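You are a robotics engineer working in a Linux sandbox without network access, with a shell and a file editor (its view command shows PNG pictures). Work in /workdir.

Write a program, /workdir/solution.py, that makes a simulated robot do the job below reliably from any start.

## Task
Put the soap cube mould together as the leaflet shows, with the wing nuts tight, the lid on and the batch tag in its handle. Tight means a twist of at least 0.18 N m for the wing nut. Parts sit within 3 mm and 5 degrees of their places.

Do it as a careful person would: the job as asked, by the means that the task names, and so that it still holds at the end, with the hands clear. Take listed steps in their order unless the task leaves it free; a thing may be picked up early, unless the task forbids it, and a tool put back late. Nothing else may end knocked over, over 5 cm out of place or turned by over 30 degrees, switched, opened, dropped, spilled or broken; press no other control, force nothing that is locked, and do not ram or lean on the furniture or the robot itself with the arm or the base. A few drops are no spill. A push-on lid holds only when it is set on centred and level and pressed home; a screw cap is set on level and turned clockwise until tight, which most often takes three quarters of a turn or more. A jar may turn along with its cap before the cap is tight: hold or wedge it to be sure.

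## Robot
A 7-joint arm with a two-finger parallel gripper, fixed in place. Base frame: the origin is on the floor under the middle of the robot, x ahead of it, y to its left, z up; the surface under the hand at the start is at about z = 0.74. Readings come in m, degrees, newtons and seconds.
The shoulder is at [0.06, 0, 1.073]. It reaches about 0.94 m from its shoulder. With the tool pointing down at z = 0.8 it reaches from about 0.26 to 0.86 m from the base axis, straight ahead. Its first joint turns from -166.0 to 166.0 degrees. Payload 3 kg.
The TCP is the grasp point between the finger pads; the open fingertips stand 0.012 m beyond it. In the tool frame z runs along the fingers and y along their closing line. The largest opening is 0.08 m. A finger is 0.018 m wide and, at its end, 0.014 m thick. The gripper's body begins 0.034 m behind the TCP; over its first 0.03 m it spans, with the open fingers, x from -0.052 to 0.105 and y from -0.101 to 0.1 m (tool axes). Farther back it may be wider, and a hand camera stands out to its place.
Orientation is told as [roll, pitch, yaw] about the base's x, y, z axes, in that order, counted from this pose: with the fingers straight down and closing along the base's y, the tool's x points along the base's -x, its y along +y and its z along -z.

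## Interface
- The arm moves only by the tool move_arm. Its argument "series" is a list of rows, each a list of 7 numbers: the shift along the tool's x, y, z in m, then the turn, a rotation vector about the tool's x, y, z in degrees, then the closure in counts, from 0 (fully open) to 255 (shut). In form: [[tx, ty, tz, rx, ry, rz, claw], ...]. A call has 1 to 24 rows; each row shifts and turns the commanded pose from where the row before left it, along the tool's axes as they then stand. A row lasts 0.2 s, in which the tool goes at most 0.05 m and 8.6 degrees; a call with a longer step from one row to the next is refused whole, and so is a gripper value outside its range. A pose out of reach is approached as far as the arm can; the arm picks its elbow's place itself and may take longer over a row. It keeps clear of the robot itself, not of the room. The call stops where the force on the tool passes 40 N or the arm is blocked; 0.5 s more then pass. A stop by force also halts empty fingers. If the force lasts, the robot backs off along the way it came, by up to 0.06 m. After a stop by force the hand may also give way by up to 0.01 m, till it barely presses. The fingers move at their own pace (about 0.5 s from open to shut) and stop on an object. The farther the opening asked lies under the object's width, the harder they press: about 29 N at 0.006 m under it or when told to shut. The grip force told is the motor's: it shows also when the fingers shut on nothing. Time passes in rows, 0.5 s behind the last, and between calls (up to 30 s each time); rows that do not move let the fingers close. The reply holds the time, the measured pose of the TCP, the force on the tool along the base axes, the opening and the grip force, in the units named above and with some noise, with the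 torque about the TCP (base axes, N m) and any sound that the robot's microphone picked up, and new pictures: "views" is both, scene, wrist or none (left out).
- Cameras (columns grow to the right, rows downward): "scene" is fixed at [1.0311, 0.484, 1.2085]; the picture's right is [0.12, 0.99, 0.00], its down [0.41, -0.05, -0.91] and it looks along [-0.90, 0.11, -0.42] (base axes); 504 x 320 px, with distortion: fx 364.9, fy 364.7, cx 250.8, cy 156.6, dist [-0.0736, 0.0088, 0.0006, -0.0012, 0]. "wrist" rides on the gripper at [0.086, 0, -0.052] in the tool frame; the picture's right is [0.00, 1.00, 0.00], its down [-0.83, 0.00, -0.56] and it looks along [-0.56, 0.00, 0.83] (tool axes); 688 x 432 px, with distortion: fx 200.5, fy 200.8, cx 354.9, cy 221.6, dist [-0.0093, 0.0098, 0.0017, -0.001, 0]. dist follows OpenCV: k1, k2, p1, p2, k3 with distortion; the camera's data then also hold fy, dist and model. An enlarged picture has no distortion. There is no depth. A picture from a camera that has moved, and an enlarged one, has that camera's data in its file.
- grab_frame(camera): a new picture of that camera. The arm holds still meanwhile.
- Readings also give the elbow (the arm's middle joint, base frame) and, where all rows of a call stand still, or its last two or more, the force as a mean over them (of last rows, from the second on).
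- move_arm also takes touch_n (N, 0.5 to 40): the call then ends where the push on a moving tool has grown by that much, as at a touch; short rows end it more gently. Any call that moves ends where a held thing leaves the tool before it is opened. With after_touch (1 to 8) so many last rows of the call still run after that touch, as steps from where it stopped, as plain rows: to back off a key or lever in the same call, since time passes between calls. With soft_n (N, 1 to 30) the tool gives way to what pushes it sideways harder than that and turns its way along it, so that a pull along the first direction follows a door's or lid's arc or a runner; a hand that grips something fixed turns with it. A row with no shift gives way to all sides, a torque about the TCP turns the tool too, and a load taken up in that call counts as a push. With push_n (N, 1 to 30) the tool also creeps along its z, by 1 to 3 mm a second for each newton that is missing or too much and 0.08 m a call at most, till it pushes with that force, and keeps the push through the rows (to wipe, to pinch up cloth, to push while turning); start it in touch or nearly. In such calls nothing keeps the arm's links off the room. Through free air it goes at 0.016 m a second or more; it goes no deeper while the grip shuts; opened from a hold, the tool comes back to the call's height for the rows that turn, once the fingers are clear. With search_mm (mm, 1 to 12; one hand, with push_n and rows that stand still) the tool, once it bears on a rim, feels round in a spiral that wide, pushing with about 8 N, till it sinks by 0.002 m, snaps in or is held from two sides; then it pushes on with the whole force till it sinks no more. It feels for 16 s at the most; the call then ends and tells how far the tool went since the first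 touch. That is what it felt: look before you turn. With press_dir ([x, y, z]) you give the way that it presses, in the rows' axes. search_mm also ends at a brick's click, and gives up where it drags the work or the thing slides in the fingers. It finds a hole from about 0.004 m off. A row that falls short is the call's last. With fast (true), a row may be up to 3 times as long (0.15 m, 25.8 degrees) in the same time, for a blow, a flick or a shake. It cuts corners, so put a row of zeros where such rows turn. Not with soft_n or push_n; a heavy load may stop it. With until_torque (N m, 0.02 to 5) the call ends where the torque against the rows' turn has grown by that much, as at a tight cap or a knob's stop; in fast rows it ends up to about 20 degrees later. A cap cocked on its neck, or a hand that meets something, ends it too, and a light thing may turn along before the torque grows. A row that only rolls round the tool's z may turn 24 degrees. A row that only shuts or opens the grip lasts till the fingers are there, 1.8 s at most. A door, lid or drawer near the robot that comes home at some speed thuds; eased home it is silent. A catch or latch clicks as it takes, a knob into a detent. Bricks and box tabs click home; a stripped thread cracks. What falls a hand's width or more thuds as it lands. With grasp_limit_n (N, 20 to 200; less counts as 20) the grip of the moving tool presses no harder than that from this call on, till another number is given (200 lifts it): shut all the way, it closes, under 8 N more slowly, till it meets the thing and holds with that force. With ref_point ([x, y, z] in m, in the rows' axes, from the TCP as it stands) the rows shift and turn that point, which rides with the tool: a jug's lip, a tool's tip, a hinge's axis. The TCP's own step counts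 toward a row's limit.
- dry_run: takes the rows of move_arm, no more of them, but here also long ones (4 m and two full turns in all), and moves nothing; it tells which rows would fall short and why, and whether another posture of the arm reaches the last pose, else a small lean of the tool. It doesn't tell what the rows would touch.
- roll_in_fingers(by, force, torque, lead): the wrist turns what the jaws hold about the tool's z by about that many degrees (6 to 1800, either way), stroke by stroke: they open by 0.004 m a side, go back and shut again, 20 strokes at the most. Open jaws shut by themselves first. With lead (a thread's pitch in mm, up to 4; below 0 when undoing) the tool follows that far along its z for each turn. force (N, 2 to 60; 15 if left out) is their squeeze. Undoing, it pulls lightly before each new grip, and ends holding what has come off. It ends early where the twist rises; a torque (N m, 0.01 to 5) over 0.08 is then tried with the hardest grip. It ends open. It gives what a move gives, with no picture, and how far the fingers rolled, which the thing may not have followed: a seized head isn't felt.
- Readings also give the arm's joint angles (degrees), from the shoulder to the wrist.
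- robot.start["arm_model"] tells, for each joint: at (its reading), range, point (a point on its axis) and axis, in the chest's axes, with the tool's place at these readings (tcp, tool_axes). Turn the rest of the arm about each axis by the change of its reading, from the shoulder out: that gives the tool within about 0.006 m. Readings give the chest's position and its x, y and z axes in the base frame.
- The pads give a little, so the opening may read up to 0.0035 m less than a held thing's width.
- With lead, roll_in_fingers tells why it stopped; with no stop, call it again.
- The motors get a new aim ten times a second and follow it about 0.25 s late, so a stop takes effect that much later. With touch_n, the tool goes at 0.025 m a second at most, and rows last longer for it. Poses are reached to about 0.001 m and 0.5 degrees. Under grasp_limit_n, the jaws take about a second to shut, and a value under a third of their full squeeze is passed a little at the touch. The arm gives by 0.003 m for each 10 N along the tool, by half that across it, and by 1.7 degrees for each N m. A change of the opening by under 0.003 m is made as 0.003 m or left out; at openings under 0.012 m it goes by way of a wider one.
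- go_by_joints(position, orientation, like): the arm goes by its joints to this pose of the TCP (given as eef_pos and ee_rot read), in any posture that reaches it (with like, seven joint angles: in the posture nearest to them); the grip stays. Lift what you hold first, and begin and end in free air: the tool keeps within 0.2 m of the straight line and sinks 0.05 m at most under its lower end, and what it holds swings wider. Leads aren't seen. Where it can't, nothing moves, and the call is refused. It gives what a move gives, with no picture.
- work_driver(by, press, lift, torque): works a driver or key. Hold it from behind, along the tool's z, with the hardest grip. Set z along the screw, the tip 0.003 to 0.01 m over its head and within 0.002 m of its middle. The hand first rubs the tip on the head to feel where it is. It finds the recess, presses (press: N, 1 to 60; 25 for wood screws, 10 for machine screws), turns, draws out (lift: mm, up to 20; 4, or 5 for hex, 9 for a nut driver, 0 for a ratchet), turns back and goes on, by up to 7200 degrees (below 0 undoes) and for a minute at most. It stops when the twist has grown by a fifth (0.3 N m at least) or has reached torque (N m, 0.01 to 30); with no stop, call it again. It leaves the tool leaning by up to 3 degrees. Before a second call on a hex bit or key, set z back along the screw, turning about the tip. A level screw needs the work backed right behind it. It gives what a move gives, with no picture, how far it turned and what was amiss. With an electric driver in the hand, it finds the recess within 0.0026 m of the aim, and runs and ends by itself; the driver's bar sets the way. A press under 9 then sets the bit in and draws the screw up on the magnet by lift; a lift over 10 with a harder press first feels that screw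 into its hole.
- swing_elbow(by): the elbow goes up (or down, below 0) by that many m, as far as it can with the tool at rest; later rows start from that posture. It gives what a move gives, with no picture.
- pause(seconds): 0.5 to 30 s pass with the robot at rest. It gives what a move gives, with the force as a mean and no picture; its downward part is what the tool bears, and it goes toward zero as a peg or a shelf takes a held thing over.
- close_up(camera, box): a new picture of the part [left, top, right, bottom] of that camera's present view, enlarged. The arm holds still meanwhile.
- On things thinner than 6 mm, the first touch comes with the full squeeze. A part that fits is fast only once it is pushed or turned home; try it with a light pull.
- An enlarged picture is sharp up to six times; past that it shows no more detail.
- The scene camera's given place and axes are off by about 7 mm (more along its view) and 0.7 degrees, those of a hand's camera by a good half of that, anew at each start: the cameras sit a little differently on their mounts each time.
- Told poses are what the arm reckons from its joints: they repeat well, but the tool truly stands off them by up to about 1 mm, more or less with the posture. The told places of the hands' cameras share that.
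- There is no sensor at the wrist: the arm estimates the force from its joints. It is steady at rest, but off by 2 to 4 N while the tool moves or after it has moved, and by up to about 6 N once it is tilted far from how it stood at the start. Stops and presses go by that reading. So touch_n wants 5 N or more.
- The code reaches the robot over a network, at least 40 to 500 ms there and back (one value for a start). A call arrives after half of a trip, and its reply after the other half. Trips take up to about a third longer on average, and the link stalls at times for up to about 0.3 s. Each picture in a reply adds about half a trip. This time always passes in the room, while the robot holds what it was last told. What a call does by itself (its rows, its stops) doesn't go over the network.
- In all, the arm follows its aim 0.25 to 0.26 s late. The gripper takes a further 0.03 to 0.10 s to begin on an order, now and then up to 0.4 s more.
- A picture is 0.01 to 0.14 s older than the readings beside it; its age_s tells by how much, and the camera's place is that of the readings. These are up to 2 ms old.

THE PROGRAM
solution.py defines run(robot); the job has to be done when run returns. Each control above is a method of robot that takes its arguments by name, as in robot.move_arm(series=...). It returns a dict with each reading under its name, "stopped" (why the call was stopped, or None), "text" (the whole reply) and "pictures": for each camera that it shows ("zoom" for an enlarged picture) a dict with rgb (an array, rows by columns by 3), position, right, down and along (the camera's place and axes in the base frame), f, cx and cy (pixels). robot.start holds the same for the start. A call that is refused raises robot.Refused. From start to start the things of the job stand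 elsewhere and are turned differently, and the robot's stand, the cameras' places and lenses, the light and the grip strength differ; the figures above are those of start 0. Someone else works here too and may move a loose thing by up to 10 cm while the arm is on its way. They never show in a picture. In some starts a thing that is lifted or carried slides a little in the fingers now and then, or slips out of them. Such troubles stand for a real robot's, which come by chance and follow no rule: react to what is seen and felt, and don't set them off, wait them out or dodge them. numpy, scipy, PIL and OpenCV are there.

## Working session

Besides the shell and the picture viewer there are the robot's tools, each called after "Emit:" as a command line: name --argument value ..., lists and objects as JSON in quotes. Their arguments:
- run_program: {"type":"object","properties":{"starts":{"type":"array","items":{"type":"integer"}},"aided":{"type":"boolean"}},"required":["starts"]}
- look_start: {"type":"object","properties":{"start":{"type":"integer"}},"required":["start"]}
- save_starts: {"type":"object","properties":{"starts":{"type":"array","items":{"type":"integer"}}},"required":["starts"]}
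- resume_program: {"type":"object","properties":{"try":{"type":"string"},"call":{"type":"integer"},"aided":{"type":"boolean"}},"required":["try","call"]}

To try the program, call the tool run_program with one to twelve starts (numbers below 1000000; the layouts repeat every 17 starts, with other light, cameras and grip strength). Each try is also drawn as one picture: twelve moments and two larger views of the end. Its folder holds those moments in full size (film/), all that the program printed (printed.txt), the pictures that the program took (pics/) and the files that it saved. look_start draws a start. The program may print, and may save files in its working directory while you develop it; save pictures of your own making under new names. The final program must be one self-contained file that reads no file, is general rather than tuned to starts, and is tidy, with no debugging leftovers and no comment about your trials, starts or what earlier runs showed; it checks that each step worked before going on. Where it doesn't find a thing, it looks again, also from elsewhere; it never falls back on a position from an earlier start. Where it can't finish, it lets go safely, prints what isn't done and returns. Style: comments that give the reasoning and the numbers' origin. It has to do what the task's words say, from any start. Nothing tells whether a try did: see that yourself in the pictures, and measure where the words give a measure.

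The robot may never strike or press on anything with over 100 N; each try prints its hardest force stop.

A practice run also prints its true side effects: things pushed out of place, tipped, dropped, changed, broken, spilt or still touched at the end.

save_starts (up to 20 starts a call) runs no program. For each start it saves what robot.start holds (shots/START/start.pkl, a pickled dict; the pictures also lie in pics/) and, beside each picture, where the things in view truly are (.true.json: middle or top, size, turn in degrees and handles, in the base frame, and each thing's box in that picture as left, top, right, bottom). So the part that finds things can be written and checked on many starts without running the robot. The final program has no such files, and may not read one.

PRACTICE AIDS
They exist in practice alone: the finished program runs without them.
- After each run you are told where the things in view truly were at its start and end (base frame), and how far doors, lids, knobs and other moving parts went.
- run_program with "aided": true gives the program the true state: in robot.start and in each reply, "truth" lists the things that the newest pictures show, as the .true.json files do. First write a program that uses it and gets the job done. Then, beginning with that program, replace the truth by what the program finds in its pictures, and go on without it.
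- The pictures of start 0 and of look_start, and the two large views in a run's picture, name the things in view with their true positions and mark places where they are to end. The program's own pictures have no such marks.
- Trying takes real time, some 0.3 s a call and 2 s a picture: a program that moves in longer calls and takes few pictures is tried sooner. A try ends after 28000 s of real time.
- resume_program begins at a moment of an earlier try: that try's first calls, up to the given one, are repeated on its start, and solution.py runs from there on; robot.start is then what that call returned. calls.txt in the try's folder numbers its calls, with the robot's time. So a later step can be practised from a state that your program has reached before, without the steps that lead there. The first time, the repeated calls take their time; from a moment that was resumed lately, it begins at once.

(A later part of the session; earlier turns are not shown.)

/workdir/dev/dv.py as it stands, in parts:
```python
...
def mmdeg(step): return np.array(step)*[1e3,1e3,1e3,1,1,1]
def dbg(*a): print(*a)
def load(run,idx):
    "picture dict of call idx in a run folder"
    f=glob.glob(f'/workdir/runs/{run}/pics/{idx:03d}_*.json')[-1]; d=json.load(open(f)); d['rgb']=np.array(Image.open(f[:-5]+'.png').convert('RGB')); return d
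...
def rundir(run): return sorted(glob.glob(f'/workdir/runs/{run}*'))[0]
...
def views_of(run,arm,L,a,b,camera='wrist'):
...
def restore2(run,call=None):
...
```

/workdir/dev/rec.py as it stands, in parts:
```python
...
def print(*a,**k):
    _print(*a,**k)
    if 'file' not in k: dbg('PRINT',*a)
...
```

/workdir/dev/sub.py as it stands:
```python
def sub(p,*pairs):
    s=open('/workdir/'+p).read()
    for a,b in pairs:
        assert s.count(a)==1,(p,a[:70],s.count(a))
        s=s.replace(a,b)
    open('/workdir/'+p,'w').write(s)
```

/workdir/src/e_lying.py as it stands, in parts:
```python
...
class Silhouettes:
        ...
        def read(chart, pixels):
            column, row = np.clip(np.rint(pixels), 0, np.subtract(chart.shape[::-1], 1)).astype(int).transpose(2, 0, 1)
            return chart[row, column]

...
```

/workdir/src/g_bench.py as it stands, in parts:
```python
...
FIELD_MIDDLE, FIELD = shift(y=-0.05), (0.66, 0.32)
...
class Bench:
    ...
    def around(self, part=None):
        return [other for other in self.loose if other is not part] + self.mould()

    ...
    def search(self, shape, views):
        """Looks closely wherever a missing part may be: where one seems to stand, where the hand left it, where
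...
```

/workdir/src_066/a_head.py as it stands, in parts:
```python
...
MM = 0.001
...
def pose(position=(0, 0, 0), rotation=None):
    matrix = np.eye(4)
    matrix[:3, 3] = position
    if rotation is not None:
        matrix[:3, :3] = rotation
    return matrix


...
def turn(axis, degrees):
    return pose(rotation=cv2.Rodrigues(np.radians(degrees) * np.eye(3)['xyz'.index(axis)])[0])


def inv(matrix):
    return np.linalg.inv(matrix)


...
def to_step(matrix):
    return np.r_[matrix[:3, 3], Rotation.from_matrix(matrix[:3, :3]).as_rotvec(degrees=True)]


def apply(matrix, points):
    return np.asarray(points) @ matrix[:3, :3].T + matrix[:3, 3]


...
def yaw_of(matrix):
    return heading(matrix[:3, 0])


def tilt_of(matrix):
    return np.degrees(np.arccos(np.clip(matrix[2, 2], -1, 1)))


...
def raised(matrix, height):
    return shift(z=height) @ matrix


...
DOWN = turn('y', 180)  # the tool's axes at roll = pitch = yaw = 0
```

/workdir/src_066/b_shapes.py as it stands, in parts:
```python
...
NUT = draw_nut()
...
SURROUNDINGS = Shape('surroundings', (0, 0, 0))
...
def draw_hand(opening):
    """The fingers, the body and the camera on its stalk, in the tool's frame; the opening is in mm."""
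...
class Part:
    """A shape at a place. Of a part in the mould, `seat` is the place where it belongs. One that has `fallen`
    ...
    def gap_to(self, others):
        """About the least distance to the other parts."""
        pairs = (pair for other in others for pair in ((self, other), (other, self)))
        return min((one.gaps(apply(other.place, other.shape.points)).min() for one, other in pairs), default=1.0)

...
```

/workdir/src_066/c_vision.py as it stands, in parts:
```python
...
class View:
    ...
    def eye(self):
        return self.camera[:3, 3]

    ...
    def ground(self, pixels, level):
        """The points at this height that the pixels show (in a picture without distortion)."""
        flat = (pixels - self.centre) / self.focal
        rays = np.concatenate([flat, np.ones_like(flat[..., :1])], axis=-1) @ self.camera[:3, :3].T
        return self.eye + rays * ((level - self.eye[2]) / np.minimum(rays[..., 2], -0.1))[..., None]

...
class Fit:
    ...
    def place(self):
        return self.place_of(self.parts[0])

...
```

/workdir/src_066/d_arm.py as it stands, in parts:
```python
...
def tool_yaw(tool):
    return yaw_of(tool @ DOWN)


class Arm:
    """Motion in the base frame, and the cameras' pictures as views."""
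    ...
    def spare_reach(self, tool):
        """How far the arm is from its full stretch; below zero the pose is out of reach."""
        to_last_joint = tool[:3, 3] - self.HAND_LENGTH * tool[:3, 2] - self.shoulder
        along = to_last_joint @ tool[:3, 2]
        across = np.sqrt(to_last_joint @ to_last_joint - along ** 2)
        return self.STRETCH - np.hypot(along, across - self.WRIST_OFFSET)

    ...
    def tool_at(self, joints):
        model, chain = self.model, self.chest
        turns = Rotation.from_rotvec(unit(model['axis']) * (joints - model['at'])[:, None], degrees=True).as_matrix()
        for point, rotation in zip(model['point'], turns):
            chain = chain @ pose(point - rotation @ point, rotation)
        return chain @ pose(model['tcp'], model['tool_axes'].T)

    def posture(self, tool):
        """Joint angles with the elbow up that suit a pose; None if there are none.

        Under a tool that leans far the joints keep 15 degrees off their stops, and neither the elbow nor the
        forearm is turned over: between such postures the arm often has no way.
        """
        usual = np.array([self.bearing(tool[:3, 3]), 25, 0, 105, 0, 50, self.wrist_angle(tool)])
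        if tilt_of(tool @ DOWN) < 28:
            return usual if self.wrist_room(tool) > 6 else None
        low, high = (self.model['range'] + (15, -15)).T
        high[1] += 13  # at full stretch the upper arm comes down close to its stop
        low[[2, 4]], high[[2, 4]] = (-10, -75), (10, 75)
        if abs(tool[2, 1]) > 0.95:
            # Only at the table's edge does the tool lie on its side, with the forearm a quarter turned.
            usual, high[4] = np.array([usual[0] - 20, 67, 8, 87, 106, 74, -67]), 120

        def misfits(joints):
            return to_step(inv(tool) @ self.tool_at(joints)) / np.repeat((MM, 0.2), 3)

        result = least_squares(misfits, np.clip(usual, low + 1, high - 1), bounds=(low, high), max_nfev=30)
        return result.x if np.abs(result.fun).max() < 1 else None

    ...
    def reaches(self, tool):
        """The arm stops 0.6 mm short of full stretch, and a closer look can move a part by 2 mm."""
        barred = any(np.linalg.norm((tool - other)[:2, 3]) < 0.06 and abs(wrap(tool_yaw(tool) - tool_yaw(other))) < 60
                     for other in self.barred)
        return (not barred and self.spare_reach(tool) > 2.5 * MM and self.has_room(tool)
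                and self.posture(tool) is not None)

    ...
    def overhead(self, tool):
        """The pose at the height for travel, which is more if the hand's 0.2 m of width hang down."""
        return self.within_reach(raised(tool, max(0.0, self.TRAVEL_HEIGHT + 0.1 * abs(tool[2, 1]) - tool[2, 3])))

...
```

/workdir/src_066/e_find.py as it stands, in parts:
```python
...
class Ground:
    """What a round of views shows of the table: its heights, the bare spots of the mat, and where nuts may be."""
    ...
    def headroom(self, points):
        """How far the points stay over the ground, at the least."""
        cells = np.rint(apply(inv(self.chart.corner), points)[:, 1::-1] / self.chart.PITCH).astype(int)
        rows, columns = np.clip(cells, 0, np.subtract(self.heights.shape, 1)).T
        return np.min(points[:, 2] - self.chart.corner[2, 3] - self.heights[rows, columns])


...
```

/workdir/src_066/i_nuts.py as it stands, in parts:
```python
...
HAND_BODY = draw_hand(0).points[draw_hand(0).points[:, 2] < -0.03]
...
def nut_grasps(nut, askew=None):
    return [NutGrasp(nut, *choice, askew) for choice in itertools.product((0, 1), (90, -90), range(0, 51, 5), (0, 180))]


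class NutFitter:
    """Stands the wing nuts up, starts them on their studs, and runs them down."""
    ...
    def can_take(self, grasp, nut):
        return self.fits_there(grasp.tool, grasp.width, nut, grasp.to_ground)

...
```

```bash
cd /workdir && python3 - <<'E'
exec(open('/workdir/dev/sub.py').read())
sub('src/d_arm.py',
("    def posture(self, tool):\n","    def posture(self, tool, far=28):\n"),
("Under a tool that leans far the joints","Under a tool that leans `far` the joints"),
("        if tilt_of(tool @ DOWN) < 28:\n","        if tilt_of(tool @ DOWN) < far:\n"))
E
cat > dev/t85.py <<'E'
"does the strict IK accept the leaning nut poses that worked, and refuse those that didn't"
exec(open('/workdir/dev/dv.py').read())
import re,types
C=collections.Counter()
for d in sorted(glob.glob('/workdir/runs/0[56]*')):
    if not os.path.exists(d+'/rec.pkl') or not os.path.exists(d+'/dbg.txt'): continue
    L=pickle.load(open(d+'/rec.pkl','rb')); 
    try: arm=Arm(types.SimpleNamespace(start=L[0][2]))
    except Exception: continue
    nut=False
    for l in open(d+'/dbg.txt'):
        if '=====' in l: nut='== nut' in l
        if nut and re.search('at nut|set down |stopped: a row fell|found no way',l):
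            c=int(l[1:].split('|')[0]); n,k,r=L[c]
            if 'refused' in r: p,o=k['position'],k['orientation']
            elif 'eef_pos' in r: p,o=r['eef_pos'],r['ee_rot']
            else: continue
            tool=pose(p,Rotation.from_euler('xyz',o,degrees=True).as_matrix())@DOWN; t=tilt_of(tool@DOWN)
            if 7<t<28:
                ok=arm.posture(tool,0) is not None; good='fell' not in l and 'no way' not in l; C[good,ok]+=1
                if ok!=good: print(os.path.basename(d),c,'worked' if good else 'failed',np.round(p,3),np.round(o),np.round(r.get('joint angles',0)),round(arm.spare_reach(tool),3))
print(C)
E
python3 dev/t85.py; cat > dev/t86.py <<'E'
exec(open('/workdir/dev/dv.py').read())
arm,bench,L=restore2('066_start161',773); arm.surroundings=[Part(SURROUNDINGS,bench.mat)]
V=[v for v in views_of('066_start161',arm,L,795,816) if v.eye[2]>1.09]; print(len(V))
bench.ground=Ground(V,bench.mat@FIELD_MIDDLE,FIELD,bench.white,bench.around())
nut=[p for p in bench.loose if p.shape is NUT][0]; nf=NutFitter(arm,bench); print(nut.place[:3,3],yaw_of(nut.place))
for off in (0,15,-15,30,-30):
  for g in nut_grasps(Part(NUT,nut.place@turn('z',off))):
    hand=Part(draw_hand(round((g.width+.009)/MM)),g.tool); a=hand.gap_to(bench.around(nut))*1e3; h=bench.ground.headroom(apply(g.tool,HAND_BODY))*1e3
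    f=Part(hand.shape,raised(g.tool,(3.5 if g.to_ground else 8.5)*MM)).gap_to(bench.fixtures)*1e3
    if a>0 and h>1 and f>0: print(off,g.on_hub,g.pitch,round(tool_yaw(g.tool)),'around %.1f head %.1f fix %.1f'%(a,h,f),round(arm.spare_reach(arm.overhead(g.tool)),2),arm.reaches(g.tool),arm.posture(g.tool,0) is not None,nf.can_take(g,nut))
E
python3 dev/t86.py
```

```text
051_start87 561 worked [0.47 0.48 0.77] [ 0. -8. 99.] [ 44.  40.   5. 110.   8.  25. -58.] 0.182
051_start87 892 worked [-0.    0.53  0.77] [ -0. -25.  80.] [  76.   34.   14.  125. -109.   10.  112.] 0.317
051_start88 437 worked [0.35 0.46 0.77] [ -0. -10. 137.] [  58.   32.   -0.  126.   27.   22. -104.] 0.257
051_start88 664 worked [0.49 0.41 0.76] [  0. -20.  78.] [ 30.  39.  15. 122.  30.   4. -66.] 0.24
051_start88 853 worked [0.33 0.46 0.77] [  0. -25.  62.] [ 53.  34.   9. 140.  10. -19. -14.] 0.319
051_start90 629 worked [0.44 0.37 0.76] [  0. -25.  78.] [  8.  40.  38. 136.  36. -11. -80.] 0.313
051_start90 773 worked [0.01 0.41 0.76] [  0. -20. 121.] [  91.   24.   11.  139.  131.    3. -151.] 0.423
051_start93 737 worked [0.56 0.65 0.76] [  0.  15. 171.] [  61.   78.  -14.   41.   -0.   55. -113.] 0.005
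051_start93 1022 worked [-0.05  0.51  0.77] [  0. -25.  -8.] [  51.   60.   61.  116.  -79.   77. -195.] 0.234
054_start101 546 worked [0.4  0.46 0.76] [   0.   10. -179.] [ 46.  35.   6. 122. -34.  20. -99.] 0.24
054_start101 680 worked [0.39 0.46 0.77] [  0. -25. 125.] [  30.   36.   22.  123.   35.   20. -110.] 0.248
054_start102 737 worked [0.3  0.41 0.76] [  0. -25.  95.] [  60.   28.    4.  134.  108.   12. -138.] 0.361
054_start104 918 worked [-0.02  0.55  0.77] [ -0. -25.  79.] [  92.   35.   -1.  122. -101.    5.  113.] 0.299
054_start105 546 worked [0.53 0.62 0.77] [  0. -10. 107.] [ 45.  63.  10.  67.  -1.  45. -57.] 0.044
054_start105 656 worked [0.49 0.41 0.76] [  0. -20.  77.] [ 30.  39.  15. 122.  31.   4. -67.] 0.242
054_start105 797 worked [0.33 0.46 0.77] [ -0. -25.  91.] [ 25.  38.  36. 137.  31. -11. -72.] 0.313
054_start106 762 worked [0.25 0.47 0.77] [  0. -20. 149.] [  65.   27.    2.  132.   48.   26. -126.] 0.297
054_start106 769 worked [0.53 0.54 0.77] [  0. -15. 149.] [  34.   56.   17.   79.    1.   50. -106.] 0.073
054_start107 631 worked [0.44 0.37 0.76] [  0. -25.  78.] [  7.  41.  40. 134.  49. -12. -92.] 0.313
054_start107 777 worked [0.01 0.4  0.76] [  0. -25. 118.] [  94.   23.    6.  141.  142.    9. -160.] 0.43
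054_start107 848 worked [-0.09  0.47  0.76] [ -0. -20. 136.] [  84.   33.   30.  133.   87.   -7. -116.] 0.348
054_start99 461 worked [-0.03  0.54  0.77] [  0. -12.  -5.] [118.  34. -16. 123.  -6.  28. 114.] 0.235
057_start109 479 worked [0.28 0.49 0.77] [  0.  -8. 145.] [ 62.  31.   3. 128.  18.  21. -98.] 0.261
057_start109 669 worked [0.61 0.61 0.76] [  0.  15. 172.] [  52.   79.   -4.   38.  -10.   56. -116.] 0.003
057_start110 613 worked [0.56 0.64 0.75] [  0.  15. 172.] [  61.   79.  -14.   41.    0.   54. -113.] 0.006
057_start110 700 worked [0.24 0.5  0.77] [  0. -25. 114.] [  36.   37.   36.  134.   48.   -2. -100.] 0.309
057_start111 805 worked [0.66 0.29 0.76] [  0. -25. 149.] [   5.   56.   21.   82.    2.   60. -131.] 0.081
057_start115 475 worked [0.4  0.54 0.77] [ 0. -8. -0.] [ 62.  41.  -4. 108. -10.  27.  69.] 0.174
057_start116 465 worked [-0.03  0.54  0.76] [ 0. -8. 38.] [100.  32.  -1. 127. -22.  18.  81.] 0.26
057_start118 545 worked [0.37 0.46 0.76] [   0.   10. -179.] [ 47.  34.   7. 125. -38.  19. -93.] 0.255
057_start119 704 worked [0.3  0.41 0.76] [ -0. -25.  96.] [  61.   29.    4.  134.  108.   12. -139.] 0.36
059_start13 625 worked [0.4  0.55 0.77] [ -0. -12.  -0.] [ 68.  42.  -9. 108. -11.  25.  72.] 0.174
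059_start13 689 worked [0.29 0.52 0.77] [ 0. -8. 90.] [ 68.  34.  -1. 125.  15.  14. -37.] 0.248
059_start2 924 worked [0.47 0.47 0.77] [-0. -8. 99.] [ 46.  40.   3. 112.  10.  23. -60.] 0.19
059_start2 1056 worked [0.03 0.51 0.77] [  0.  -8. 179.] [  96.   29.   -2.  132.   26.   20. -110.] 0.287
063_start121 471 worked [0.47 0.49 0.77] [  0. -12. 101.] [ 40.  42.  10. 110.   9.  22. -63.] 0.182
063_start121 800 worked [0.03 0.53 0.76] [  0. -25.  81.] [  67.   35.   18.  125. -112.   11.  108.] 0.319
063_start122 597 worked [0.51 0.6  0.77] [  0. -10. 136.] [ 43.  62.  12.  70.  -1.  49. -87.] 0.049
063_start122 707 worked [0.49 0.41 0.75] [  0. -20.  79.] [ 30.  40.  16. 122.  30.   4. -68.] 0.239
063_start123 749 worked [0.53 0.54 0.77] [  0. -20.  29.] [ 49.  50.  -1.  97. -22.  15.  40.] 0.134
063_start124 636 worked [0.44 0.37 0.76] [ -0. -25.  78.] [  8.  41.  38. 136.  35. -11. -79.] 0.312
063_start124 781 worked [0.01 0.42 0.76] [ -0. -25.  88.] [-59. -32. 156. 158. -11. -33.  26.] 0.417
063_start124 831 worked [0.01 0.42 0.78] [  0. -25.  88.] [-55. -29. 152. 159. -14. -31.  29.] 0.425
063_start124 885 worked [-0.16  0.48  0.77] [ 0. 15. 29.] [115.  31.  -1. 126.  34.  29.  54.] 0.258
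063_start124 912 worked [-0.08  0.46  0.77] [ -0. -25. 103.] [118.  30. -11. 149.  -7. -24.  13.] 0.369
063_start126 422 worked [0.6  0.56 0.76] [  0.  -8. 167.] [  40.   74.   10.   45.   -4.   66. -122.] 0.009
063_start126 723 worked [0.3  0.47 0.76] [ -0. -20.  93.] [ 52.  34.  18. 130.  71.  -1. -99.] 0.31
063_start127 609 worked [0.56 0.65 0.75] [  0.  15. 172.] [  61.   79.  -16.   40.    2.   55. -114.] 0.005
063_start127 672 worked [0.24 0.5  0.77] [  0. -25.  98.] [ 34.  39.  38. 137.  36. -13. -74.] 0.32
063_start127 780 worked [0.56 0.64 0.75] [ -0.  15. 172.] [  56.   78.   -3.   41.  -13.   55. -110.] 0.006
063_start127 804 worked [0.32 0.5  0.76] [  0. -25.  51.] [  48.   36.    6.  120. -105.    4.  106.] 0.294
063_start130 764 worked [0.34 0.4  0.77] [  0. -10.  64.] [ 52.  26.   4. 142.   6.   2. -16.] 0.332
063_start132 484 worked [0.4  0.54 0.77] [-0. -8. -0.] [ 62.  42.  -4. 108. -10.  27.  68.] 0.173
064_start128 828 worked [0.66 0.28 0.76] [   0.  -20. -151.] [  14.   57.   16.   76.  -16.   70. -176.] 0.064
064_start133 456 worked [-0.03  0.54  0.77] [   0.   -8. -180.] [ 98.  32.   2. 126.  19.  22. -99.] 0.253
064_start135 635 worked [0.4  0.46 0.76] [  -0.   10. -179.] [  48.   35.    4.  122.  -31.   19. -100.] 0.241
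064_start135 877 worked [0.06 0.48 0.76] [  0. -25.  82.] [123.  38. -38. 146. -36. -29.  50.] 0.37
064_start135 1020 worked [0.35 0.46 0.76] [ -0. -25.  96.] [ 24.  39.  35. 133.  36.  -5. -84.] 0.297
064_start136 692 worked [0.3  0.41 0.76] [  0. -25.  95.] [  62.   29.    2.  134.  108.   12. -138.] 0.36
064_start139 565 worked [0.35 0.46 0.77] [  0. -10. 137.] [  58.   32.   -0.  126.   27.   22. -104.] 0.256
064_start139 673 worked [0.49 0.41 0.76] [  0. -20.  80.] [ 30.  40.  16. 122.  32.   5. -70.] 0.239
064_start139 836 worked [0.33 0.47 0.76] [ -0. -25.  61.] [ 58.  34.   2. 139.   2. -19.  -4.] 0.316
064_start140 731 worked [0.25 0.47 0.77] [  0. -20.  58.] [ 82.  31. -16. 143. -21. -14.  32.] 0.339
064_start140 738 worked [0.53 0.54 0.77] [  0. -15.  29.] [ 48.  50.   1.  95. -15.  22.  33.] 0.123
064_start141 642 worked [0.44 0.37 0.76] [  0. -25.  78.] [  8.  41.  38. 135.  38. -11. -82.] 0.31
064_start141 787 worked [-0.    0.42  0.76] [ -0. -25.  89.] [-59. -32. 160. 157.  -7. -32.  23.] 0.414
064_start141 840 worked [-0.    0.42  0.76] [ -0. -25.  89.] [-60. -31. 161. 157.  -5. -31.  22.] 0.414
064_start141 895 worked [-0.    0.42  0.79] [  0. -25.  87.] [-54. -26. 154. 160.  -8. -27.  26.] 0.427
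064_start142 425 worked [0.29 0.57 0.77] [  0.  -8. 113.] [ 68.  38.   0. 115.  15.  22. -59.] 0.204
065_start143 434 worked [0.29 0.49 0.77] [  0.  -8. 145.] [ 63.  32.   2. 127.  19.  21. -98.] 0.259
065_start144 654 worked [0.56 0.65 0.75] [ -0.  15. 172.] [  60.   79.  -14.   40.   -1.   55. -113.] 0.005
065_start144 1002 worked [-0.12  0.56  0.76] [  0. -15.  20.] [114.  38.  -4. 115. -25.  30. 113.] 0.204
065_start144 1051 worked [-0.15  0.58  0.76] [  0. -15. 138.] [102.  39.   9. 119.  13.  10. -43.] 0.219
065_start146 861 worked [0.29 0.51 0.77] [ -0.  20. 166.] [ 76.  33.  -9. 122. -35.  27. -66.] 0.241
065_start149 425 worked [0.4  0.54 0.77] [-0. -8. -0.] [ 63.  42.  -4. 108.  -9.  27.  68.] 0.172
065_start150 493 worked [-0.01  0.51  0.77] [  0.  -8. 174.] [ 92.  29.   6. 133.  16.  17. -92.] 0.287
065_start152 617 worked [0.39 0.46 0.76] [   0.   15. -179.] [ 63.  34.  -9. 126. -31.  14. -95.] 0.256
065_start152 755 worked [0.35 0.46 0.77] [  0. -25.  97.] [ 23.  39.  35. 133.  34.  -4. -83.] 0.295
065_start153 1064 worked [0.3  0.41 0.76] [  0. -25.  96.] [  62.   29.    2.  134.  108.   12. -138.] 0.359
066_start155 479 worked [0.47 0.48 0.77] [  0. -12. 100.] [ 41.  41.   8. 112.  12.  21. -64.] 0.188
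066_start155 853 worked [0.04 0.51 0.76] [  0. -25.  81.] [  62.   34.   23.  128. -118.   13.  112.] 0.339
066_start156 543 worked [0.53 0.63 0.77] [  0. -10. 107.] [ 46.  67.  11.  61.  -2.  47. -56.] 0.032
066_start156 655 worked [0.49 0.41 0.76] [  0. -20.  78.] [ 31.  39.  15. 122.  32.   4. -68.] 0.24
066_start156 802 worked [0.33 0.46 0.76] [  0. -25.  93.] [ 25.  39.  36. 136.  33.  -9. -76.] 0.309
066_start157 728 worked [0.53 0.54 0.77] [ -0. -20.  29.] [ 49.  50.  -1.  97. -23.  16.  41.] 0.134
066_start158 702 worked [0.44 0.37 0.76] [  0. -25.  78.] [   8.   42.   41.  132.   57.  -11. -100.] 0.311
066_start158 851 worked [0.01 0.43 0.76] [ -0. -15.  89.] [  55.   30.   29.  142. -104.   11.   92.] 0.4
066_start160 467 worked [0.38 0.54 0.77] [  0.  -8. -18.] [ 65.  41.  -5. 108.  -9.  30.  88.] 0.174
066_start160 780 worked [0.3  0.47 0.76] [  0. -25.  92.] [ 27.  41.  38. 137.  36. -14. -76.] 0.317
066_start161 606 worked [0.56 0.65 0.76] [  0.  15. 172.] [  60.   79.  -14.   40.    0.   55. -113.] 0.005
066_start161 781 worked [0.24 0.58 0.78] [ -0. -20. 128.] [ 51.  39.  21. 118.  18.  16. -79.] 0.218
Counter({(True, False): 91, (True, True): 43, (False, False): 14})
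5
[0.24 0.59 0.75] 98.18317169495438
0 1 25 98 around 4.3 head 6.6 fix 10.1 0.26 True True True
0 1 35 -82 around 5.9 head 20.9 fix 10.1 0.29 False False False
0 1 40 -82 around 12.1 head 16.5 fix 10.1 0.3 False False False
0 1 45 -82 around 12.1 head 11.8 fix 10.1 0.31 False False False
0 1 50 -82 around 12.6 head 5.6 fix 10.1 0.31 False False False
15 1 25 113 around 1.8 head 6.6 fix 10.1 0.25 True True True
15 1 35 -67 around 4.2 head 20.7 fix 10.1 0.27 False False False
15 1 40 -67 around 8.6 head 16.5 fix 10.1 0.28 False False False
15 1 45 -67 around 9.1 head 11.8 fix 10.1 0.29 False False False
15 1 50 -67 around 9.4 head 5.6 fix 10.1 0.29 False False False
-15 1 25 83 around 2.7 head 6.6 fix 10.1 0.27 True True True
-15 1 35 -97 around 4.2 head 20.7 fix 10.1 0.3 False False False
-15 1 40 -97 around 10.2 head 17.4 fix 10.1 0.31 False False False
-15 1 45 -97 around 13.0 head 11.8 fix 10.1 0.31 False False False
-15 1 50 -97 around 12.2 head 5.6 fix 10.1 0.32 False False False
30 1 35 -52 around 1.2 head 20.7 fix 10.1 0.25 False False False
30 1 40 -52 around 5.1 head 16.5 fix 10.1 0.26 False False False
30 1 45 -52 around 5.1 head 11.8 fix 10.1 0.26 False False False
30 1 50 -52 around 5.0 head 5.6 fix 10.1 0.27 False False False
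-30 1 40 -112 around 4.5 head 16.5 fix 10.1 0.31 False False False
-30 1 45 -112 around 7.7 head 11.8 fix 10.1 0.31 False False False
-30 1 50 -112 around 7.6 head 5.6 fix 10.1 0.32 False False False
```

```bash
cd /workdir && sed -n 152,185p src/e_find.py; cat > dev/t87.py <<'E'
exec(open('/workdir/dev/dv.py').read())
import types
L=pickle.load(open(rundir('066_start155')+'/rec.pkl','rb')); arm=Arm(types.SimpleNamespace(start=L[0][2])); r=L[479][2]
tool=pose(r['eef_pos'],Rotation.from_euler('xyz',r['ee_rot'],degrees=True).as_matrix())@DOWN
print(arm.model['range'].T, mmdeg(to_step(inv(tool)@arm.tool_at(np.array(r['joint angles'])))))
ls=least_squares
def least_squares(*a,**k):
    R=ls(*a,**k); print(R.nfev,R.x,R.fun); return R
arm.posture(tool,0)
E
python3 dev/t87.py
```

```text
        heights = np.select([off_table > 0.003, covered, off_mat > 0.003], [-1, RACK_HEIGHT, -MAT_THICKNESS])
        self.chart, self.heights = chart, ndimage.maximum_filter(heights, 7)
        # A bare spot has 20 mm of mat all round; its room is how far the nearest higher thing is.
        bare, room = (ndimage.distance_transform_edt(level)[::8, ::8] * chart.PITCH
                      for level in (self.heights == 0, self.heights <= 0))
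        self.bare, self.room = chart.points[::8, ::8][bare > 0.02], room[bare > 0.02]
        # A nut is a small grey patch with mat or table all round it, rather than part of a large thing.
        ring = np.array([turn('z', angle)[:3, 0] * 0.026 for angle in range(0, 360, 10)])
        score = ndimage.gaussian_filter(chart.likeness(STEEL, white, 0.07), 5 * MM / chart.PITCH)
        score *= chart.mean_over(ground, ring, 1.0) ** 2 * np.where(ndimage.grey_opening(heights, 30) > 0, 0.3, 1)
        self.spots = []
        while score.max() > 0.06:
            spot = chart.points[np.unravel_index(np.argmax(score), score.shape)]
            hidden = any(view.hidden(spot[None], np.concatenate([view.hand, *map(Part.solids, known)]))
                         for view in nearest_views(views, pose(spot), 1))
            if not hidden and not any(part.stands_over(spot, 0.004) for part in known):
                self.spots.append(spot)
            score[np.linalg.norm(chart.points - spot, axis=-1) < 0.018] = 0

    def headroom(self, points):
        """How far the points stay over the ground, at the least."""
        cells = np.rint(apply(inv(self.chart.corner), points)[:, 1::-1] / self.chart.PITCH).astype(int)
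        rows, columns = np.clip(cells, 0, np.subtract(self.heights.shape, 1)).T
        return np.min(points[:, 2] - self.chart.corner[2, 3] - self.heights[rows, columns])


def step_across(along):
    """The factor that makes an edge chart give 1 for a clear edge in this direction (a complex number of px)."""
    return -np.conj(along ** 2) / np.abs(along ** 2 + 1e-9)


def nut_turns(pitch):
    """All the ways that a nut may lie, about `pitch` degrees apart."""
    for tilt in np.linspace(0, 180, round(180 / pitch) + 1):
[[-164.  -99. -164.    6. -164.  -33. -209.]
 [ 164.   99.  164.  174.  164.  179.  119.]] [-0.23 -0.17 -0.31 -0.01 -0.09 -0.02]
30 [ 46.61  40.81   2.94 110.17  16.84  23.49 -66.27] [-2.95 -1.57  0.05 -1.81  6.42  0.36]
```

```bash
cd /workdir && diff -rq src src_066; wc -l src/*.py && cat src/a_head.py src/d_arm.py
```

```text
Files src/d_arm.py and src_066/d_arm.py differ
Files src/e_lying.py and src_066/e_lying.py differ
Files src/f_plan.py and src_066/f_plan.py differ
Files src/g_bench.py and src_066/g_bench.py differ
Files src/h_build.py and src_066/h_build.py differ
Files src/z_run.py and src_066/z_run.py differ
    99 src/a_head.py
   303 src/b_shapes.py
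   315 src/c_vision.py
   265 src/d_arm.py
   223 src/e_find.py
   140 src/e_lying.py
   158 src/f_plan.py
   378 src/g_bench.py
   327 src/h_build.py
   318 src/i_nuts.py
    65 src/z_run.py
  2591 total
"""Puts the soap cube mould together in the order of its leaflet.

The fits between the parts are about half a millimetre, finer than the cameras' told places and the
arm's told pose. So every part is described by its edges (sizes measured on the kit), the hand camera
is calibrated on the mould's base, and before each insertion the held part and its seat are measured
in the same picture, where those errors cancel.

Lengths are in m and angles in degrees, except in the parts' drawings, which are in mm.
A pose is a 4 x 4 matrix in the robot's base frame.
"""
import collections
import contextlib
import functools
import itertools

import cv2
import numpy as np
from scipy import ndimage
from scipy.optimize import least_squares
from scipy.spatial import ConvexHull
from scipy.spatial.transform import Rotation

MM = 0.001
TABLE = 0.74  # the height of the table, as the task gives it


# ---------------------------------------------------------------------------------------- poses

def pose(position=(0, 0, 0), rotation=None):
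    matrix = np.eye(4)
    matrix[:3, 3] = position
    if rotation is not None:
        matrix[:3, :3] = rotation
    return matrix


def shift(x=0.0, y=0.0, z=0.0):
    return pose((x, y, z))


def turn(axis, degrees):
    return pose(rotation=cv2.Rodrigues(np.radians(degrees) * np.eye(3)['xyz'.index(axis)])[0])


def inv(matrix):
    return np.linalg.inv(matrix)


def from_step(step):
    """The pose of a step: three shifts and a rotation vector in degrees."""
    return pose(step[:3], Rotation.from_rotvec(step[3:], degrees=True).as_matrix())


def to_step(matrix):
    return np.r_[matrix[:3, 3], Rotation.from_matrix(matrix[:3, :3]).as_rotvec(degrees=True)]


def apply(matrix, points):
    return np.asarray(points) @ matrix[:3, :3].T + matrix[:3, 3]


def unit(vectors):
    return vectors / (np.linalg.norm(vectors, axis=-1, keepdims=True) + 1e-12)


def wrap(degrees, period=360):
    return (degrees + period / 2) % period - period / 2


def heading(vector):
    return np.degrees(np.arctan2(vector[1], vector[0]))


def yaw_of(matrix):
    return heading(matrix[:3, 0])


def tilt_of(matrix):
    return np.degrees(np.arccos(np.clip(matrix[2, 2], -1, 1)))


def standing(position, yaw):
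    return pose(position) @ turn('z', yaw)


def upright(matrix):
    return standing(matrix[:3, 3], yaw_of(matrix))


def raised(matrix, height):
    return shift(z=height) @ matrix


def distance(a, b):
    return np.linalg.norm(a[:3, 3] - b[:3, 3])


DOWN = turn('y', 180)  # the tool's axes at roll = pitch = yaw = 0



# ---------------------------------------------------------------------------------------- the arm

class Trouble(Exception):
    """A step that didn't work."""


def tool_pose(position, yaw):
    """The tool pointing straight down; its hand camera then looks along `yaw`."""
    return standing(position, yaw) @ DOWN


def tool_yaw(tool):
    return yaw_of(tool @ DOWN)


class Arm:
    """Motion in the base frame, and the cameras' pictures as views."""
    ROW_SHIFT, ROW_TURN = 0.045, 8.0  # a little under what a row may do
    WIDEST, EMPTY = 0.08, 0.5 * MM  # openings; on the tag, the thinnest part, the jaws read 1.3 mm
    FELL_SHORT = 'a row fell short'
    # From the arm's model: shoulder to wrist at full stretch, wrist to the last axis, and along that to the TCP.
    STRETCH, WRIST_OFFSET, HAND_LENGTH = 0.7194, 0.088, 0.207
    EASY_SPARE = 0.15  # the spare reach about midway between the robot's body and full stretch
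    MOST_SPARE = 0.44  # with more, the elbow is bent by over 160 degrees and the wrist comes near that body
    # A held wall hangs 50 mm under the TCP and a move by joints may sink 50 mm; the studs are 97 mm high.
    TRAVEL_HEIGHT = TABLE + 0.21
    # The mast on the robot's stand, and a way for the hand that keeps 25 mm off it: behind it, then over the shoulder.
    MAST = (-0.17, 0.175)
    ROUND_MAST = ((-0.28, 0.33, 1.1), (-0.28, 0.2, 1.12), (-0.28, 0.1, 1.2), (-0.23, 0.01, 1.25), (-0.12, 0.01, 1.25),
                  (0, 0.08, 1.25), (0.1, 0.3, 1.2))

    def __init__(self, robot):
        self.robot, self.claw, self.load = robot, 0, None
        self.barred = []  # poses to which the arm found no way
        self.surroundings = []  # known once the base is
        self._read(robot.start)
        self.aim = self.tool  # the commanded pose, from which the rows count
        self.model = {name: np.array(entry) for name, entry in robot.start['arm_model'].items()
                      if name in ('at', 'range', 'point', 'axis', 'tcp', 'tool_axes')}
        self.chest = pose(robot.start['chest position'], np.array(robot.start['chest axes']).T)
        self.shoulder = apply(self.chest, self.model['point'][0])
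        self.wrist_range = self.model['range'][6]
        self.lenses = robot.start['pictures']
        self.told_mount = inv(self.tool) @ told_camera(self.lenses['wrist'])
        # The hand camera in the tool's frame and the scene camera in the base frame; both are calibrated later.
        self.mount, self.room_camera = self.told_mount, told_camera(self.lenses['scene'])

    def _read(self, reply):
        self.tool = pose(reply['eef_pos'], Rotation.from_euler('xyz', reply['ee_rot'], degrees=True).as_matrix()) @ DOWN
        self.opening = reply['gripper_width']
        stopped = reply['stopped'] or (self.FELL_SHORT if 'out of reach' in reply['text'] else None)
        if stopped:
            dbg('   stopped:', stopped[:70], self.force, self.torque, self.opening * 1e3)
            self.aim = self.tool
        return stopped

    def call(self, control, **arguments):
        try:
            return getattr(self.robot, control)(**arguments)
        except self.robot.Refused as refusal:
            raise Trouble(f'{control} was refused: {refusal}') from None

    # What the arm can reach

    def spare_reach(self, tool):
        """How far the arm is from its full stretch; below zero the pose is out of reach."""
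        to_last_joint = tool[:3, 3] - self.HAND_LENGTH * tool[:3, 2] - self.shoulder
        along = to_last_joint @ tool[:3, 2]
        across = np.sqrt(to_last_joint @ to_last_joint - along ** 2)
        return self.STRETCH - np.hypot(along, across - self.WRIST_OFFSET)

    def bearing(self, point):
        return heading(point - self.shoulder)

    def wrist_angle(self, tool):
        """The last joint's angle with the elbow straight up, within the turn that centres on its range."""
        middle = np.mean(self.wrist_range)
        return middle + wrap(self.bearing(tool[:3, 3]) - tool_yaw(tool) - middle)

    def wrist_room(self, tool):
        """Degrees that the last joint has left to its nearer stop."""
        angle = self.wrist_angle(tool)
        return min(angle - self.wrist_range[0], self.wrist_range[1] - angle)

    def tool_at(self, joints):
        model, chain = self.model, self.chest
        turns = Rotation.from_rotvec(unit(model['axis']) * (joints - model['at'])[:, None], degrees=True).as_matrix()
        for point, rotation in zip(model['point'], turns):
            chain = chain @ pose(point - rotation @ point, rotation)
        return chain @ pose(model['tcp'], model['tool_axes'].T)

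    def posture(self, tool, far=28):
        """Joint angles with the elbow up that suit a pose; None if there are none.

        Under a tool that leans `far` the joints keep 15 degrees off their stops, and neither the elbow nor the
        forearm is turned over: between such postures the arm often has no way.
        """
        usual = np.array([self.bearing(tool[:3, 3]), 25, 0, 105, 0, 50, self.wrist_angle(tool)])
        if tilt_of(tool @ DOWN) < far:
            return usual if self.wrist_room(tool) > 6 else None
        low, high = (self.model['range'] + (15, -15)).T
        high[1] += 13  # at full stretch the upper arm comes down close to its stop
        low[[2, 4]], high[[2, 4]] = (-10, -75), (10, 75)
        if abs(tool[2, 1]) > 0.95:
            # Only at the table's edge does the tool lie on its side, with the forearm a quarter turned.
            usual, high[4] = np.array([usual[0] - 20, 67, 8, 87, 106, 74, -67]), 120

        def misfits(joints):
            return to_step(inv(tool) @ self.tool_at(joints)) / np.repeat((MM, 0.2), 3)

        result = least_squares(misfits, np.clip(usual, low + 1, high - 1), bounds=(low, high), max_nfev=30)
        return result.x if np.abs(result.fun).max() < 1 else None

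    def has_room(self, tool):
        """Whether the open hand keeps off the surroundings, and the wrist too, whose offset is on the robot's side."""
        hand, wrist = draw_hand(round(self.WIDEST / MM)).points[::3], [(0, 0, -self.HAND_LENGTH)]
        return all(part.gaps(apply(tool, hand)).min() > 0 and part.gaps(apply(tool, wrist)).min() > 0.09
                   for part in self.surroundings)

    def reaches(self, tool):
        """The arm stops 0.6 mm short of full stretch, and a closer look can move a part by 2 mm."""
        barred = any(np.linalg.norm((tool - other)[:2, 3]) < 0.06 and abs(wrap(tool_yaw(tool) - tool_yaw(other))) < 60
                     for other in self.barred)
        return (not barred and self.spare_reach(tool) > 2.5 * MM and self.has_room(tool)
                and self.posture(tool) is not None)

    def within_reach(self, tool):
        """The pose, drawn in towards the shoulder as far as that is needed."""
        inward = turn('z', self.bearing(tool[:3, 3]))[:3, 0] * -MM
        while self.spare_reach(tool) < 2 * MM:
            tool = shift(*inward) @ tool
        return tool

    def overhead(self, tool):
        """The pose at the height for travel, which is more if the hand's 0.2 m of width hang down."""
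        return self.within_reach(raised(tool, max(0.0, self.TRAVEL_HEIGHT + 0.1 * abs(tool[2, 1]) - tool[2, 3])))

    # Motion

    def unhook(self):
        """The arm can begin with the mast in the hollow of its forearm, 90 mm from the wrist. No move by joints
        leads out of that. The way round is slow and ends at a touch, as the room may be close behind the stand."""
        hollow = apply(self.chest, self.model['point'][4] - 0.09 * self.model['axis'][4])
        if np.linalg.norm(hollow[:2] - self.MAST) < 0.085:
            if self.move(*(tool_pose(point, 0) for point in self.ROUND_MAST), speed=0.1, touch_n=15):
                raise Trouble('the arm did not get round its mast')

    def fly(self, target, like):
        """A move through free air, by the joints.

        The mast on the robot's stand can be in the way of the usual posture; then any will do. Where none
        does, later plans keep off that pose.
        """
        orientation = Rotation.from_matrix((target @ DOWN)[:3, :3]).as_euler('xyz', degrees=True).tolist()
        for posture in ({'like': [float(angle) for angle in like]}, {}):
            with contextlib.suppress(Trouble):
                reply = self.call('go_by_joints', position=target[:3, 3].tolist(), orientation=orientation, **posture)
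                self.aim = target
                return self._read(reply)
        self.barred.append(target)
        raise Trouble('the arm found no way to a pose')

    def rows(self, steps, **options):
        """Runs steps that count in the tool's own frame. Returns why the arm stopped, if it did."""
        for first in range(0, len(steps), 24):
            batch = steps[first:first + 24]
            reply = self.call('move_arm', series=[[*map(float, step), self.claw] for step in batch], **options)
            for step in batch:
                self.aim = self.aim @ from_step(step)
            stopped = self._read(reply)
            if stopped:
                return stopped
        return None

    def follow(self, path, rest=0, **options):
        """One row for each pose. Rows of rest at the end let the arm settle from 0.7 mm to 0.3 mm."""
        steps = [to_step(inv(a) @ b) for a, b in zip([self.aim, *path], path)]
        return self.rows(steps + [np.zeros(6)] * rest, **options)

    def move(self, *targets, speed=0.15, **options):
        """Straight moves from one target to the next."""
        path = [self.aim]
        for target in targets:
            start, whole = path[-1], to_step(inv(path[-1]) @ target)
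            count = int(max(1, np.ceil(np.linalg.norm(whole[:3]) / min(self.ROW_SHIFT, 0.2 * speed)),
                            np.ceil(np.linalg.norm(whole[3:]) / self.ROW_TURN)))
            path += [start @ from_step(whole * (k + 1) / count) for k in range(count)]
        return self.follow(path[1:], **options)

    def roll(self, degrees, pace=23.5, rest=0, **options):
        """Turns about the tool's own axis, clockwise from above, by `pace` degrees a row at the most."""
        count = int(np.ceil(abs(degrees) / pace))
        return self.rows([np.r_[np.zeros(5), degrees / count]] * count + [np.zeros(6)] * rest, **options)

    def rise(self):
        above = self.overhead(self.aim)
        return self.move(above) if above[2, 3] > self.aim[2, 3] + 0.005 else None

    def travel(self, target, then=None):
        """Up, across and down to a pose in free air, in a posture that suits the pose that is to follow."""
        like = self.posture(target if then is None else then)
        if like is None or not self.has_room(target):
            raise Trouble('the hand has no room for a pose')
        self.check_way(target, self.rise() or self.fly(self.overhead(target), like) or self.move(target, rest=1))

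    def check_way(self, target, stopped):
        """In free air nothing should stop the arm. Later plans keep off a pose of which it has fallen short."""
        if stopped == self.FELL_SHORT:
            self.barred.append(target)
        if stopped:
            raise Trouble(f'the arm was stopped on its way: {stopped}')

    def jaws(self, opening, **options):
        self.claw = int(np.clip(round(255 * (1 - opening / self.WIDEST)), 0, 255))
        self.rows([np.zeros(6)], **options)

    def grip(self, opening, gently=False):
        """Shuts the jaws, and keeps in mind where the load came from and how wide they were."""
        self.jaws(0, grasp_limit_n=20 if gently else 200)
        self.load = self.aim, opening

    def release(self):
        _, opening = self.load
        self.load = None
        self.jaws(opening)

    def holds(self, width, slack=0.0):
        """The pads give, so the opening may read 3.5 mm under the width."""
        return max(width - 3.5 * MM - slack, self.EMPTY) < self.opening < width + 2 * MM + slack

    def check_load(self, shape):
        if self.opening < self.EMPTY:
            raise Trouble(f'the {shape.name} has slipped out of the fingers')

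    # Pictures

    def _picture(self, name, camera, points):
        """A picture, enlarged as far as it still shows these points (six times at the most)."""
        whole = View(self.lenses[name], camera)
        pixels = np.clip(whole.project(points), 0, whole.extent)
        low, high = pixels.min(axis=0), pixels.max(axis=0)
        half = whole.extent / 2 * np.clip(np.max((high - low + 12) / whole.extent), 1 / 6, 1)
        middle = np.clip((low + high) / 2, half, whole.extent - half)
        return self.call('close_up', camera=name, box=np.r_[middle - half, middle + half].tolist())['pictures']['zoom']

    def look(self, points):
        picture = self._picture('wrist', self.tool @ self.mount, points)
        tool = told_camera(picture) @ inv(self.told_mount)
        return View(picture, tool @ self.mount, tool, self.opening)

    def look_from_room(self, points):
        return View(self._picture('scene', self.room_camera, points), self.room_camera, self.tool, self.opening)

    def viewpoint(self, point, yaw, away, lean=0.0, slant=20.0):
        """The tool's pose from which the hand camera sees a point `slant` degrees ahead of straight down.

        Where the hand has no room, it is up to 0.2 m nearer to the robot; the camera's view is wide enough for that.
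        """
        tool = turn('z', yaw) @ turn('y', lean) @ DOWN
        sight = (turn('z', yaw) @ turn('y', -slant))[:3, :3] @ (0, 0, -away)
        tool = self.within_reach(shift(*(point - sight - tool[:3, :3] @ self.mount[:3, 3])) @ tool)
        outward = turn('z', self.bearing(tool[:3, 3]))[:3, 0]
        return next(filter(self.has_room, (shift(*-back * outward) @ tool for back in np.linspace(0, 0.2, 21))), tool)
```

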